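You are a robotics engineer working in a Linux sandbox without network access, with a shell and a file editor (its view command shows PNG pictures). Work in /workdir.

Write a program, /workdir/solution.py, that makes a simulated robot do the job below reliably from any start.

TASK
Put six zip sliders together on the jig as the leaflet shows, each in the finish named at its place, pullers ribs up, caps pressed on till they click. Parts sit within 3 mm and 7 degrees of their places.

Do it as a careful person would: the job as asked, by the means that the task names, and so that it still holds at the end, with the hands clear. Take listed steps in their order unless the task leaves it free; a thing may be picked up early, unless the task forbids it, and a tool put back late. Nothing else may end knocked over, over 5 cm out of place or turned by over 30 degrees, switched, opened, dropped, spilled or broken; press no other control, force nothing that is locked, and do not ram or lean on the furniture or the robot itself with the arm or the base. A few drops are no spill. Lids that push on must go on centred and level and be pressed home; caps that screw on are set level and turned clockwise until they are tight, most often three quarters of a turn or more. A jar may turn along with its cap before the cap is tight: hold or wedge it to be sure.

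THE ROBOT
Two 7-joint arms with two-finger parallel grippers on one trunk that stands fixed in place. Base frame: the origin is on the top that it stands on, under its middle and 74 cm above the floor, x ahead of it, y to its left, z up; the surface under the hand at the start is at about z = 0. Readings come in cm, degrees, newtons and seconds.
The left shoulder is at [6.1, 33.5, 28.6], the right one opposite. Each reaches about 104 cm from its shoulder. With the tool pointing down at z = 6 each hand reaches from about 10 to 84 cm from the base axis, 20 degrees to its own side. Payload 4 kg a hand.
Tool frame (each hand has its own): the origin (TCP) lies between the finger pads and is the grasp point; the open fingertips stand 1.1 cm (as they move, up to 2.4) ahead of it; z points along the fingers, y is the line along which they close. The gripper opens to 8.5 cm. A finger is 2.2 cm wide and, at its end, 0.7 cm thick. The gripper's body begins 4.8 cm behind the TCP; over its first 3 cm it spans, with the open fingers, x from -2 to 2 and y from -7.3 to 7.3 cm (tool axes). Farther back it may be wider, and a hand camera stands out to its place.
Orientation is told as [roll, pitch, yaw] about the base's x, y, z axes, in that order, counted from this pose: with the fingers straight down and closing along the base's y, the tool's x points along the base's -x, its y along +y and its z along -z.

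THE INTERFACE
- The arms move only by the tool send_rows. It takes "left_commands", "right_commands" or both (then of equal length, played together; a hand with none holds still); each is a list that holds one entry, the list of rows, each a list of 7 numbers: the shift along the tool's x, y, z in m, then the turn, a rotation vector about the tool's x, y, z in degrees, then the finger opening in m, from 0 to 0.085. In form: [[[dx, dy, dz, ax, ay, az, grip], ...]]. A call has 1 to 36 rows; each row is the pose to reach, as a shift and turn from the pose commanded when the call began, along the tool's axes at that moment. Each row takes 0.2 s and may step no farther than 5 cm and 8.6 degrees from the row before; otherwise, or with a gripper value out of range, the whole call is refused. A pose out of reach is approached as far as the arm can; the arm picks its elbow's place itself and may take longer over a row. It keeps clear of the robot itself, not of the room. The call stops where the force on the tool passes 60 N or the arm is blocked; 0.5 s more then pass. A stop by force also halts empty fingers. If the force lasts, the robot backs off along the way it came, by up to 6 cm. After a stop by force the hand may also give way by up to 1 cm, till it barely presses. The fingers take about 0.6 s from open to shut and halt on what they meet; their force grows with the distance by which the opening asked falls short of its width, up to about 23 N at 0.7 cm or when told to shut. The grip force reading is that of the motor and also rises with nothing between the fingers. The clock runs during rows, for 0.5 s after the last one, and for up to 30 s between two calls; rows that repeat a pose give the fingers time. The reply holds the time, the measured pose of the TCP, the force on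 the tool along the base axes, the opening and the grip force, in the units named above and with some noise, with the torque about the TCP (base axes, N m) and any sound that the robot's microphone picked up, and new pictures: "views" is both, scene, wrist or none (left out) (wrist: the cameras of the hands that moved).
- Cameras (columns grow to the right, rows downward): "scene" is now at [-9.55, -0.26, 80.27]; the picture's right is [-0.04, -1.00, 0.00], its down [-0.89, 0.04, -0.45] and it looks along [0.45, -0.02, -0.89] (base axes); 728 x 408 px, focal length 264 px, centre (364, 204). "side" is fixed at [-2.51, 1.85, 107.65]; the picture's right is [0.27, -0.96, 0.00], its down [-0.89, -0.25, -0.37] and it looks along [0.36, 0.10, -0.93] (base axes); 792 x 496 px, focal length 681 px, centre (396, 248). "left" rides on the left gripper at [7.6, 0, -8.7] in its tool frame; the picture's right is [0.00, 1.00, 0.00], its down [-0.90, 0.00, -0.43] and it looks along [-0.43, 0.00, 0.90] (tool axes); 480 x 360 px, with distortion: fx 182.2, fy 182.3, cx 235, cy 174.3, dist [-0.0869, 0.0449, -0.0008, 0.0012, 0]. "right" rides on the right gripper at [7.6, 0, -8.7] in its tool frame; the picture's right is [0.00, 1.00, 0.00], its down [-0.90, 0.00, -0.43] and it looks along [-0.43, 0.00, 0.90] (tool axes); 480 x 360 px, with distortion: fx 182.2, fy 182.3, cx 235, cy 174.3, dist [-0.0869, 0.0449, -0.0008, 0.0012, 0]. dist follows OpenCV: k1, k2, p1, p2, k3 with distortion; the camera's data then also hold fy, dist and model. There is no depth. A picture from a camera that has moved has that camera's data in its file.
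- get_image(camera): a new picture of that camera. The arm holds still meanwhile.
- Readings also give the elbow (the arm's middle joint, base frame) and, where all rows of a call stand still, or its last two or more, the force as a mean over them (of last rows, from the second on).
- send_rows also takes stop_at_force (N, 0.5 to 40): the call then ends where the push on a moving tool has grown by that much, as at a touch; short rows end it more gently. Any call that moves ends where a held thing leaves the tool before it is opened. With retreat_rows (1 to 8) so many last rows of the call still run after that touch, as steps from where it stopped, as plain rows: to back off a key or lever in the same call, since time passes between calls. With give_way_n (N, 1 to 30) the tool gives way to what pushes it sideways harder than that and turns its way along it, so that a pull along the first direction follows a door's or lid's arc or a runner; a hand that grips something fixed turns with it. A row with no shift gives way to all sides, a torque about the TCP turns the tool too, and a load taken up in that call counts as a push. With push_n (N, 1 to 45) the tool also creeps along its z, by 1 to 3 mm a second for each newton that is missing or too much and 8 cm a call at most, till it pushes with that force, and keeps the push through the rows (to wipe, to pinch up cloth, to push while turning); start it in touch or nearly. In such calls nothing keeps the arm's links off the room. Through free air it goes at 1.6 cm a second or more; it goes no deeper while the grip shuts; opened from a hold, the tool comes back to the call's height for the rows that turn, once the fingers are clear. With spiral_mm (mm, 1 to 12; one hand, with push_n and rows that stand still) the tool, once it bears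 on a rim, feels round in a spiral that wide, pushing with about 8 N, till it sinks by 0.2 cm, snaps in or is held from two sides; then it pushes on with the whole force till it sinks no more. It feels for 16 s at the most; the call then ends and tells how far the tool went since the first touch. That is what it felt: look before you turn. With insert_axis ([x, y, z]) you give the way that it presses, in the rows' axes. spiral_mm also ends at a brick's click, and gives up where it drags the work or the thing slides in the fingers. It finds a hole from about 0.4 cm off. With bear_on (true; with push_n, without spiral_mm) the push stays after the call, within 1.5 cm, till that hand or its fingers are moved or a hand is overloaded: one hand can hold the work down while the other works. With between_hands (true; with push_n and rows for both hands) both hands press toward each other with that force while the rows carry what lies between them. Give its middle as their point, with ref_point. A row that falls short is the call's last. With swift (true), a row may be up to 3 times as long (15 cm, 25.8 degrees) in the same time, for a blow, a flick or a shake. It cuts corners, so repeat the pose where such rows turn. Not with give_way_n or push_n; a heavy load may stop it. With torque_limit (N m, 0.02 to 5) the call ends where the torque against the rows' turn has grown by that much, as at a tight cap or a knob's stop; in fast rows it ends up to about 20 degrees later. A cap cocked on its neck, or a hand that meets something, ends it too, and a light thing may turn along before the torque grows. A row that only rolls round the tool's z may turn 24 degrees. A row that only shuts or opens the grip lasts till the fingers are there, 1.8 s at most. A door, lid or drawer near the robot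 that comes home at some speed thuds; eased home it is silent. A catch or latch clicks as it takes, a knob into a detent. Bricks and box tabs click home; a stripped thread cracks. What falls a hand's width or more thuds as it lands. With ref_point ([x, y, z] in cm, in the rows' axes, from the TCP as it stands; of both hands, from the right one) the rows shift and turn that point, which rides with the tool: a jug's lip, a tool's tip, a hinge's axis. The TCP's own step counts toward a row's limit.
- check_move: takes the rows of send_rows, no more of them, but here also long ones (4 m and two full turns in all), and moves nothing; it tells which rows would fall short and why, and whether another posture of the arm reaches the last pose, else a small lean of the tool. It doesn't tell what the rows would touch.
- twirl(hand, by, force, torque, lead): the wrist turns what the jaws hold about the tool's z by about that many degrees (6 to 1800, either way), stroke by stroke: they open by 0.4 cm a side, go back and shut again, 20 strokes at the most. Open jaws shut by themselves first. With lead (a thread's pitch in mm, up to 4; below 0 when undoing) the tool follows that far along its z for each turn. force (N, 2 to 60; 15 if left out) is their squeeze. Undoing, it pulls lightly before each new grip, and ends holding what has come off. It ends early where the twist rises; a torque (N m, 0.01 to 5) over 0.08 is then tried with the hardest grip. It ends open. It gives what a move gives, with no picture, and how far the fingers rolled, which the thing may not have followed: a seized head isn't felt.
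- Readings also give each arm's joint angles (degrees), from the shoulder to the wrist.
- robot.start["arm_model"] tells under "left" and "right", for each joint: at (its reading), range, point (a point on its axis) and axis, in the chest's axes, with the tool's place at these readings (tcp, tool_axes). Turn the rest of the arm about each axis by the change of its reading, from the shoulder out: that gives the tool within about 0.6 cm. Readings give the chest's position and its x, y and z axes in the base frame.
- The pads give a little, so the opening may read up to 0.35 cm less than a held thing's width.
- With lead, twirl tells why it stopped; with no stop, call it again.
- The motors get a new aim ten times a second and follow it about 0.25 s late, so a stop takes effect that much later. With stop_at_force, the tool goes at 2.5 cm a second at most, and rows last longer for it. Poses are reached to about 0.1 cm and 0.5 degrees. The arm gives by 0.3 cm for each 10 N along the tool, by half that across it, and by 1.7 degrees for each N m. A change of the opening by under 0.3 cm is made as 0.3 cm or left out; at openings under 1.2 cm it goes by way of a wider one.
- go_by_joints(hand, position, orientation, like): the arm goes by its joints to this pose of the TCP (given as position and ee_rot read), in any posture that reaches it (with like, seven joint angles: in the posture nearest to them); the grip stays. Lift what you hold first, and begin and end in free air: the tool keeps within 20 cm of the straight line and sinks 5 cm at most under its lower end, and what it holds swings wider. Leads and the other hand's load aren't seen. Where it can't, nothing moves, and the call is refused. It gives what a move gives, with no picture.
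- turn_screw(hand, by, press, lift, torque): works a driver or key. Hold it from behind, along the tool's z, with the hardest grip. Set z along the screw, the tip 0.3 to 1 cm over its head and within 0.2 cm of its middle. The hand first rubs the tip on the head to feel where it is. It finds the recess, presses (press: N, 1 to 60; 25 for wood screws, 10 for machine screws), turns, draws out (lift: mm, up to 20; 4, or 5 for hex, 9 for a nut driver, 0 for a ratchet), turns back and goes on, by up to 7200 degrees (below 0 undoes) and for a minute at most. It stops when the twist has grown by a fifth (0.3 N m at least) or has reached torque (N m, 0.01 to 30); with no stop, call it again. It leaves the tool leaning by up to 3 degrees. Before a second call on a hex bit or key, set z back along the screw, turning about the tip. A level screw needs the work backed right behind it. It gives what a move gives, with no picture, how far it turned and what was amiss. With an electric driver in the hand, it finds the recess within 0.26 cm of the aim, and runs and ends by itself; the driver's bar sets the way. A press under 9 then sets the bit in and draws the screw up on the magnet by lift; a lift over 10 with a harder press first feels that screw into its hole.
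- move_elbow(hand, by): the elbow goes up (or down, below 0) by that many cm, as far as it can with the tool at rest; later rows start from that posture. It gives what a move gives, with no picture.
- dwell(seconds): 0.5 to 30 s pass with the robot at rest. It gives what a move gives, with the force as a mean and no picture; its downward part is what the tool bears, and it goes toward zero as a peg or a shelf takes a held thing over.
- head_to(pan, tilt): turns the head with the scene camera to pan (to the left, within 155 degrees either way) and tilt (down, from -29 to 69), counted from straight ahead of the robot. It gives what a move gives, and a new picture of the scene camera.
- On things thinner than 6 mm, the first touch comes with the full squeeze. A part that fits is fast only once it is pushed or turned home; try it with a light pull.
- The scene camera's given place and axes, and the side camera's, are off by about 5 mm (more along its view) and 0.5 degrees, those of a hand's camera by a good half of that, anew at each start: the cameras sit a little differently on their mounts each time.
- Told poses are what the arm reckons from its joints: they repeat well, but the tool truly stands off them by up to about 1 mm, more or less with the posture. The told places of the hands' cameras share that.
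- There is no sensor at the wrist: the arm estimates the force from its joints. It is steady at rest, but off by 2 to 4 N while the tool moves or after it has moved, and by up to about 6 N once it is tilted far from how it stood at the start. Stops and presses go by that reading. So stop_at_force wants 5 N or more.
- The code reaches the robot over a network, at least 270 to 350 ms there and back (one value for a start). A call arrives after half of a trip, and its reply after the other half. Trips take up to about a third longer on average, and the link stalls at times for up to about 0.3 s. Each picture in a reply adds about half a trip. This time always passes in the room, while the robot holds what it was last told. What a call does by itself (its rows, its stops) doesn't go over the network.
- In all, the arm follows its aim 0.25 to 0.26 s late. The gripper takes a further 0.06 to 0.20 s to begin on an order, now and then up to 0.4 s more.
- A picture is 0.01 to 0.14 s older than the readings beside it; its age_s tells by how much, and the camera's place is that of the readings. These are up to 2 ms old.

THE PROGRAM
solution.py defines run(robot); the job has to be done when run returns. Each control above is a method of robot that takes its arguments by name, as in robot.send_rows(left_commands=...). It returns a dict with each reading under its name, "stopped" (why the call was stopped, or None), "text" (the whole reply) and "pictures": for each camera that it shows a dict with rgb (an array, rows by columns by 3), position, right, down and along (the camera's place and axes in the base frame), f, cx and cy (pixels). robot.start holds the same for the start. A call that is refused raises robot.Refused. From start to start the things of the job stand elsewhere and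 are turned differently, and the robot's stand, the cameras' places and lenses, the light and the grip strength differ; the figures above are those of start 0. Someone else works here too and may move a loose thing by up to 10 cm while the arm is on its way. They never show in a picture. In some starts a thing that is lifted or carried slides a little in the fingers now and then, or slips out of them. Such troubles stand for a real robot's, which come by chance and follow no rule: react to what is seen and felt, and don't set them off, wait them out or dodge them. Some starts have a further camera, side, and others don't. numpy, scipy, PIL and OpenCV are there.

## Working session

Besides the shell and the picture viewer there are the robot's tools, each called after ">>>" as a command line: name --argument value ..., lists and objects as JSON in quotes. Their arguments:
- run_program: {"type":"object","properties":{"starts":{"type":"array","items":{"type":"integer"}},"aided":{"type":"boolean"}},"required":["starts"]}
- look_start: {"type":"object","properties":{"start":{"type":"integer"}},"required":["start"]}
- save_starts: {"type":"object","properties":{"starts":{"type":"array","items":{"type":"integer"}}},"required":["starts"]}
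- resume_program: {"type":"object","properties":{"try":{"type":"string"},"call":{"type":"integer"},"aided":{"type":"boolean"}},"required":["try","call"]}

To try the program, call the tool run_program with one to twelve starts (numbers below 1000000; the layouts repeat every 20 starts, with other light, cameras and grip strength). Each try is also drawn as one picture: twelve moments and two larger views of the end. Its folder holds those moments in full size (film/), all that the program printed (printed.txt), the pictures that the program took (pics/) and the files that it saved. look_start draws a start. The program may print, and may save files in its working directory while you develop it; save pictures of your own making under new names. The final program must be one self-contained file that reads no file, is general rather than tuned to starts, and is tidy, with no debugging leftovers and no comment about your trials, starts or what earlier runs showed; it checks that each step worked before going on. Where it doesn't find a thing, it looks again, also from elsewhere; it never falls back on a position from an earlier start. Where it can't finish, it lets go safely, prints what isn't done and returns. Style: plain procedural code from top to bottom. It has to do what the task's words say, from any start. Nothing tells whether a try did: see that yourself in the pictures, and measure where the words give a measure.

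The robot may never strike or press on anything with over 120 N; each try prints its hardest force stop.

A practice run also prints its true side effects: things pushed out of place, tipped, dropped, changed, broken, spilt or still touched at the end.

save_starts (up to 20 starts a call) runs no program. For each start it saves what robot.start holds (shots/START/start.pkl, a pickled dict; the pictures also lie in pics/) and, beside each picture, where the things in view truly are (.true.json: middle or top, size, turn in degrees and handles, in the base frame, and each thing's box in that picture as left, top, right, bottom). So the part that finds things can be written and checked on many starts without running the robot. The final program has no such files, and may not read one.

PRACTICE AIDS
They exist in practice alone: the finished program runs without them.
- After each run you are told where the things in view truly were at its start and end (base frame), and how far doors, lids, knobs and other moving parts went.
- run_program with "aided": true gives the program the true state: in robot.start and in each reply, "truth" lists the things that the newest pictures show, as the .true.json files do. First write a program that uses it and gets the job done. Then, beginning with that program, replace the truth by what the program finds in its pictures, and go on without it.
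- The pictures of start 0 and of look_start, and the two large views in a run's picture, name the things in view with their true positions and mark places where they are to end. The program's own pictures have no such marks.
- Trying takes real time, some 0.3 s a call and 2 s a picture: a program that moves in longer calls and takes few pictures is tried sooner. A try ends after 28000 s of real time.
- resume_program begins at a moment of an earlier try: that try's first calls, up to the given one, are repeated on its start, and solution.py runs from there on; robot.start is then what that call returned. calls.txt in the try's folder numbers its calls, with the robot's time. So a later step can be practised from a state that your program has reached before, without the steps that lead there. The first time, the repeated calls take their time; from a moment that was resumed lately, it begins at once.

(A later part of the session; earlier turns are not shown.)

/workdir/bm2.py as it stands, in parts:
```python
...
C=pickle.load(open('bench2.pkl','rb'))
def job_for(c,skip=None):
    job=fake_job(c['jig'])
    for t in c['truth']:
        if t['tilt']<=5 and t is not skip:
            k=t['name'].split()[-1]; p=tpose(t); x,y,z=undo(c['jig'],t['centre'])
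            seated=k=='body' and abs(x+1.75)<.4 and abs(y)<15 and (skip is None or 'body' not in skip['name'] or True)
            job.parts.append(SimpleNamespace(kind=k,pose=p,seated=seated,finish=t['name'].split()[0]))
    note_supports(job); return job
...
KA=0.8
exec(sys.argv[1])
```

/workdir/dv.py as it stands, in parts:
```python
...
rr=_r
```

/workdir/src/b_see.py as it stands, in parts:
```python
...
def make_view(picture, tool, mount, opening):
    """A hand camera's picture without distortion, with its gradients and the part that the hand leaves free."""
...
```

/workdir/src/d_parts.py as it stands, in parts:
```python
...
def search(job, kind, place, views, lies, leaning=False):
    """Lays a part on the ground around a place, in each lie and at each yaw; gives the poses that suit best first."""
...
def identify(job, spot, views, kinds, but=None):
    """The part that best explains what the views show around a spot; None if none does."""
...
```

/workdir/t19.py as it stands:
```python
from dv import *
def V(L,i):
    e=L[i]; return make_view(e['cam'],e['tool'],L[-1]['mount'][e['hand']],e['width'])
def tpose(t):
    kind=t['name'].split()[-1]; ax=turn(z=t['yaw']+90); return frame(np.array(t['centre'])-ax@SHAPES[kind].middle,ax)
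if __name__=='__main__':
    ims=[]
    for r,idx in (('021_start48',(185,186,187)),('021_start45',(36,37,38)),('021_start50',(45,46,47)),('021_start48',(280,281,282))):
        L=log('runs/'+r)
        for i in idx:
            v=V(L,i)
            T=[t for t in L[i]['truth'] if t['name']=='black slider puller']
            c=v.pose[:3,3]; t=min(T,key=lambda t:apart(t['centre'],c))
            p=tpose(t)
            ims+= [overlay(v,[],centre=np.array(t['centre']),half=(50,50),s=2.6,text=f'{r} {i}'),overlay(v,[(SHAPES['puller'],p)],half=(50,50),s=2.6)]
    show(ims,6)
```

View /workdir/v/a.png

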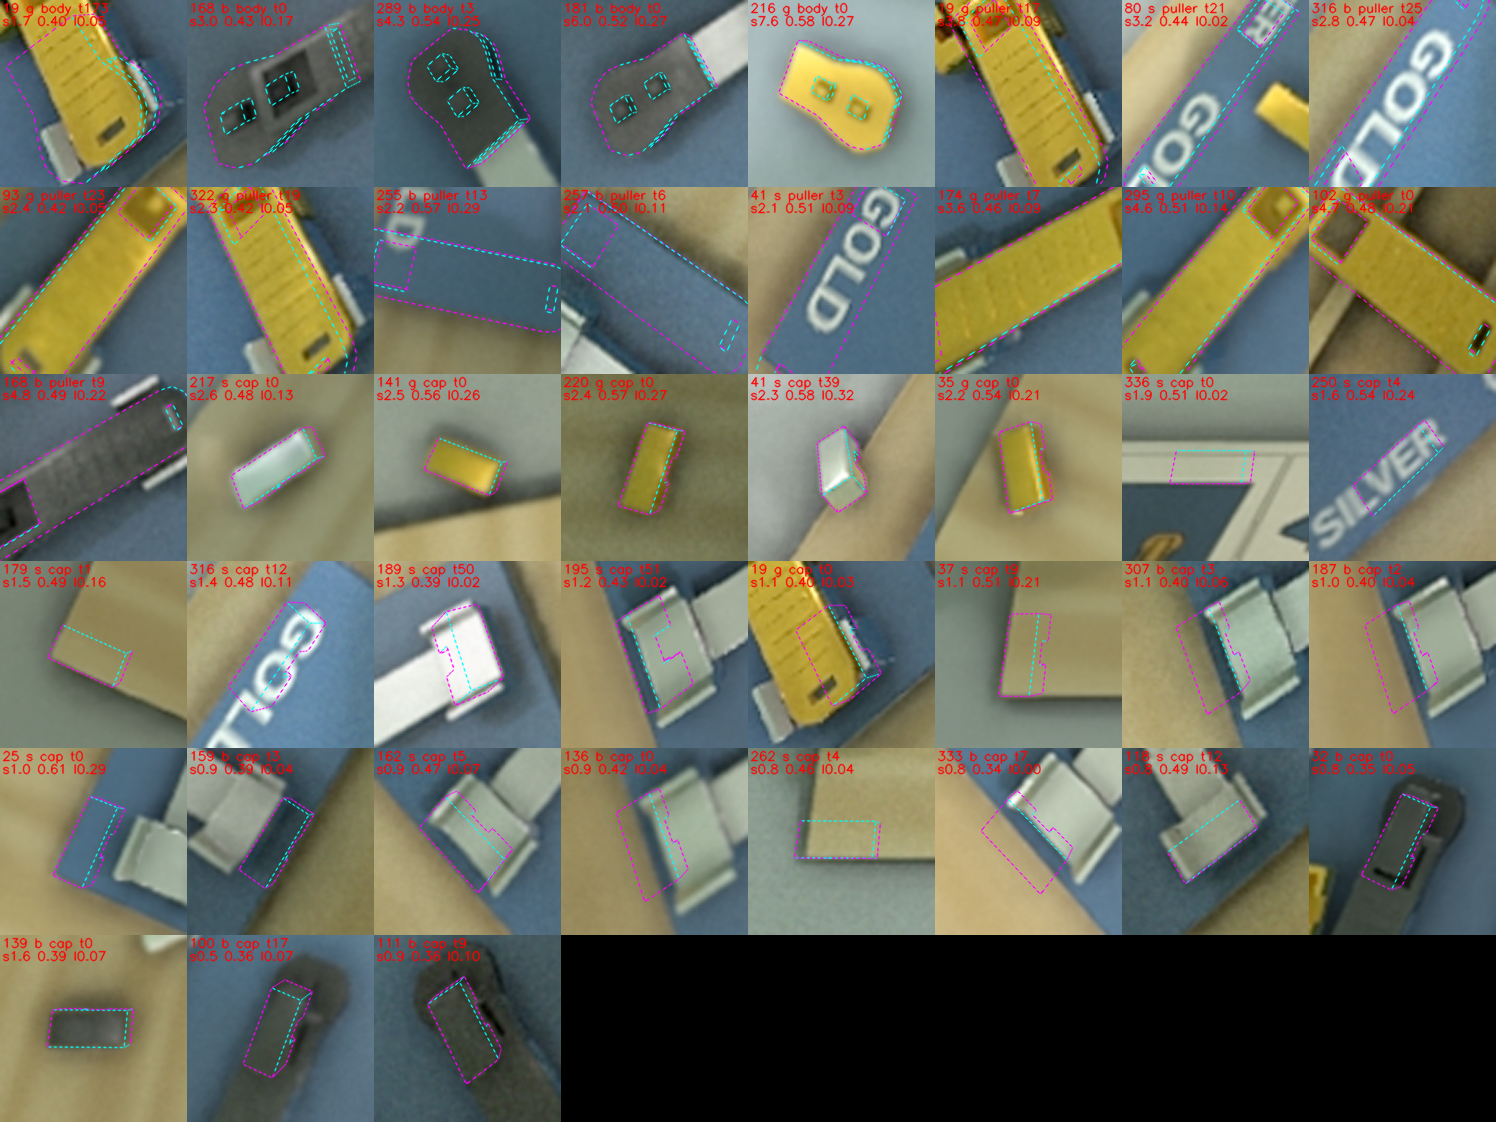

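```bash
cd /workdir && cat runs/01[78]_start4[24]/printed.txt runs/021_*/printed.txt 2>/dev/null | python -c "
import sys,re,collections,numpy as np
D=collections.defaultdict(list)
for l in sys.stdin:
    m=re.search(r'\] (gold|silver|black) (body|cap|puller) .* tr([\d.]+) \[.*?\] \[(\S+), (\S+)\] ?(T\[(\w) \[(\S+), (\S+),)?',l)
    if m and m[6] and abs(float(m[8]))<.3 and abs(float(m[9]))<.3: D[m[7],m[2]].append((float(m[4]),float(m[5])))
for k in sorted(D):
    a=np.array(D[k]); print(k,len(a),np.percentile(a[:,0],(0,3,50,97,100)),np.percentile(a[:,1],(0,3,50,97,100)))
"; python - <<'E'
exec(open('/workdir/bm2.py').read().replace("exec(sys.argv[1])",""))
for ci in (336,250,179,316,189,195,307,37,187,25,159,162,136,262,333,118,139):
    c=C[ci]; views=[make_view(*p) for p in c['pics']]; job=job_for(c,c['pos'][0] if c['pos'] else None)
    f=identify(job,(c['pos'][0]['centre'] if c['pos'] else c['c'])+np.array((.3,-.3,0)),views,['cap'])
    print(ci,f and (f.finish,round(f.score,1),round(f.trust,2),rr(f.colour)),end='; ')
E
```

```text
('b', 'body') 67 [-0.1 -0.1  0.   0.1  0.1] [-1.4   -1.202 -1.    -0.898 -0.8  ]
('b', 'cap') 20 [-0.1   -0.043  0.     0.1    0.1  ] [-1.2   -1.143 -1.    -0.9   -0.9  ]
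('b', 'puller') 55 [-0.1 -0.1  0.   0.1  0.1] [-1.  -1.  -0.9 -0.7 -0.7]
('g', 'body') 71 [1.1  1.2  1.5  1.78 1.8 ] [-0.8 -0.6 -0.4 -0.2 -0.1]
('g', 'cap') 43 [1.  1.1 1.3 1.5 1.6] [-0.5 -0.4 -0.3 -0.1 -0.1]
('g', 'puller') 18 [1.1   1.202 1.5   1.6   1.6  ] [-0.5   -0.449 -0.2   -0.051  0.   ]
('s', 'body') 70 [-0.1 -0.1  0.1  0.1  0.1] [-0.1   -0.093  0.3    0.4    0.4  ]
('s', 'cap') 46 [-0.1 -0.1 -0.1  0.1  0.1] [0.1 0.2 0.5 0.5 0.6]
('s', 'puller') 15 [-0.1 -0.1  0.   0.1  0.1] [0.3 0.3 0.4 0.5 0.5]
336 ('silver', np.float64(1.9), np.float64(1.18), [0.17, -0.13]); 250 ('silver', np.float64(1.6), np.float64(0.97), [-0.2, -0.0]); 179 ('silver', np.float64(1.5), np.float64(0.88), [0.54, -0.04]); 316 ('silver', np.float64(1.4), np.float64(0.83), [-0.22, -0.34]); 189 ('silver', np.float64(1.3), np.float64(0.77), [0.02, 0.08]); 195 ('silver', np.float64(1.2), np.float64(0.72), [0.05, 0.27]); 307 ('black', np.float64(1.1), np.float64(0.98), [-0.36, -1.0]); 37 ('silver', np.float64(1.1), np.float64(0.65), [0.55, -0.07]); 187 ('black', np.float64(1.0), np.float64(0.96), [-0.25, -0.74]); 25 ('silver', np.float64(1.0), np.float64(0.61), [-0.56, -0.4]); 159 ('black', np.float64(0.9), np.float64(0.88), [-0.22, -0.75]); 162 None; 136 ('black', np.float64(0.9), np.float64(0.83), [-0.28, -0.71]); 262 None; 333 ('black', np.float64(0.8), np.float64(0.64), [-0.26, -0.62]); 118 None; 139 ('black', np.float64(1.6), np.float64(0.97), [0.08, -0.92]); 
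```

```bash
cd /workdir && cat t14.py; grep -n "None *$" runs/021_start4[57]/printed.txt | grep PLAN | awk '!s[$5 $6 $7 $8]++' | head
```

```text
# planner on the true layouts
from dv import *
import json
def layout(s):
    T={}
    for f in glob.glob(f'shots/{s}/**/*.true.json',recursive=True):
        d=json.load(open(f)); d=d if isinstance(d,list) else d.get('things',d.get('truth'))
        for t in d: T[(t['name'],tuple(t['centre']))]=t
    P=[t['centre'] for t in T.values() if 'puller' in t['name']]
    return frame((P[0][0]-11.7,max(p[1] for p in P)-13.1,1.9)),[t for t in T.values() if 'slider' in t['name']]
for s in eval(sys.argv[1]):
    jig,T=layout(s); job=fake_job(jig)
    for t in T:
        if t['tilt']>3: continue
        kind=t['name'].split()[-1]; ax=turn(z=t['yaw']+90); pose=frame(np.array(t['centre'])-ax@SHAPES[kind].middle,ax)
        pose[2,3]=min((0,.9,1.8),key=lambda z:abs(z-pose[2,3]))
        job.parts.append(SimpleNamespace(kind=kind,pose=pose,flat=True,finish=t['name'].split()[0],seated=False,failures=0,misses=0,hand='left' if kind!='cap' else 'right'))
    out=[];t0=time.time()
    for p in job.parts:
        for i,pl in enumerate(job.places):
            if pl.finish!=p.finish: continue
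            pl.parts={"body":SimpleNamespace(pose=seat_of(pl,"body"))}; plan=plan_grip(job,p,pl)
            if plan is None: out.append('NONE %s %s'%(p.kind,undo(jig,middle_of(p))))
            elif plan.cost>{'body':12,'cap':5,'puller':9}[p.kind]: out.append('%s%d:%.0f%s'%(p.kind[0],i,plan.cost,plan.hand[0]))
    print(s,round(time.time()-t0),*out)
runs/021_start45/printed.txt:231:PLAN t1665 c503 4 silver body [33.66, 6.64, 2.23] y24 t17 None
runs/021_start45/printed.txt:233:PLAN t1673 c506 4 silver body [33.66, 6.58, 2.17] y23 t18 None
runs/021_start45/printed.txt:235:PLAN t1683 c509 4 silver body [33.65, 6.57, 2.21] y23 t18 None
runs/021_start45/printed.txt:237:PLAN t1694 c512 4 silver body [33.65, 6.59, 2.18] y23 t18 None
runs/021_start45/printed.txt:239:PLAN t1704 c515 4 silver body [33.65, 6.58, 2.2] y23 t18 None
runs/021_start45/printed.txt:241:PLAN t1714 c518 4 silver body [33.66, 6.59, 2.18] y23 t18 None
runs/021_start45/printed.txt:243:PLAN t1725 c521 4 silver body [33.64, 6.58, 2.17] y23 t18 None
runs/021_start45/printed.txt:247:PLAN t1747 c527 4 silver body [33.62, 6.57, 2.2] y23 t18 None
runs/021_start45/printed.txt:249:PLAN t1758 c530 4 silver body [33.64, 6.59, 2.19] y23 t18 None
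runs/021_start45/printed.txt:251:PLAN t1768 c533 4 silver body [33.63, 6.58, 2.18] y23 t18 None
```

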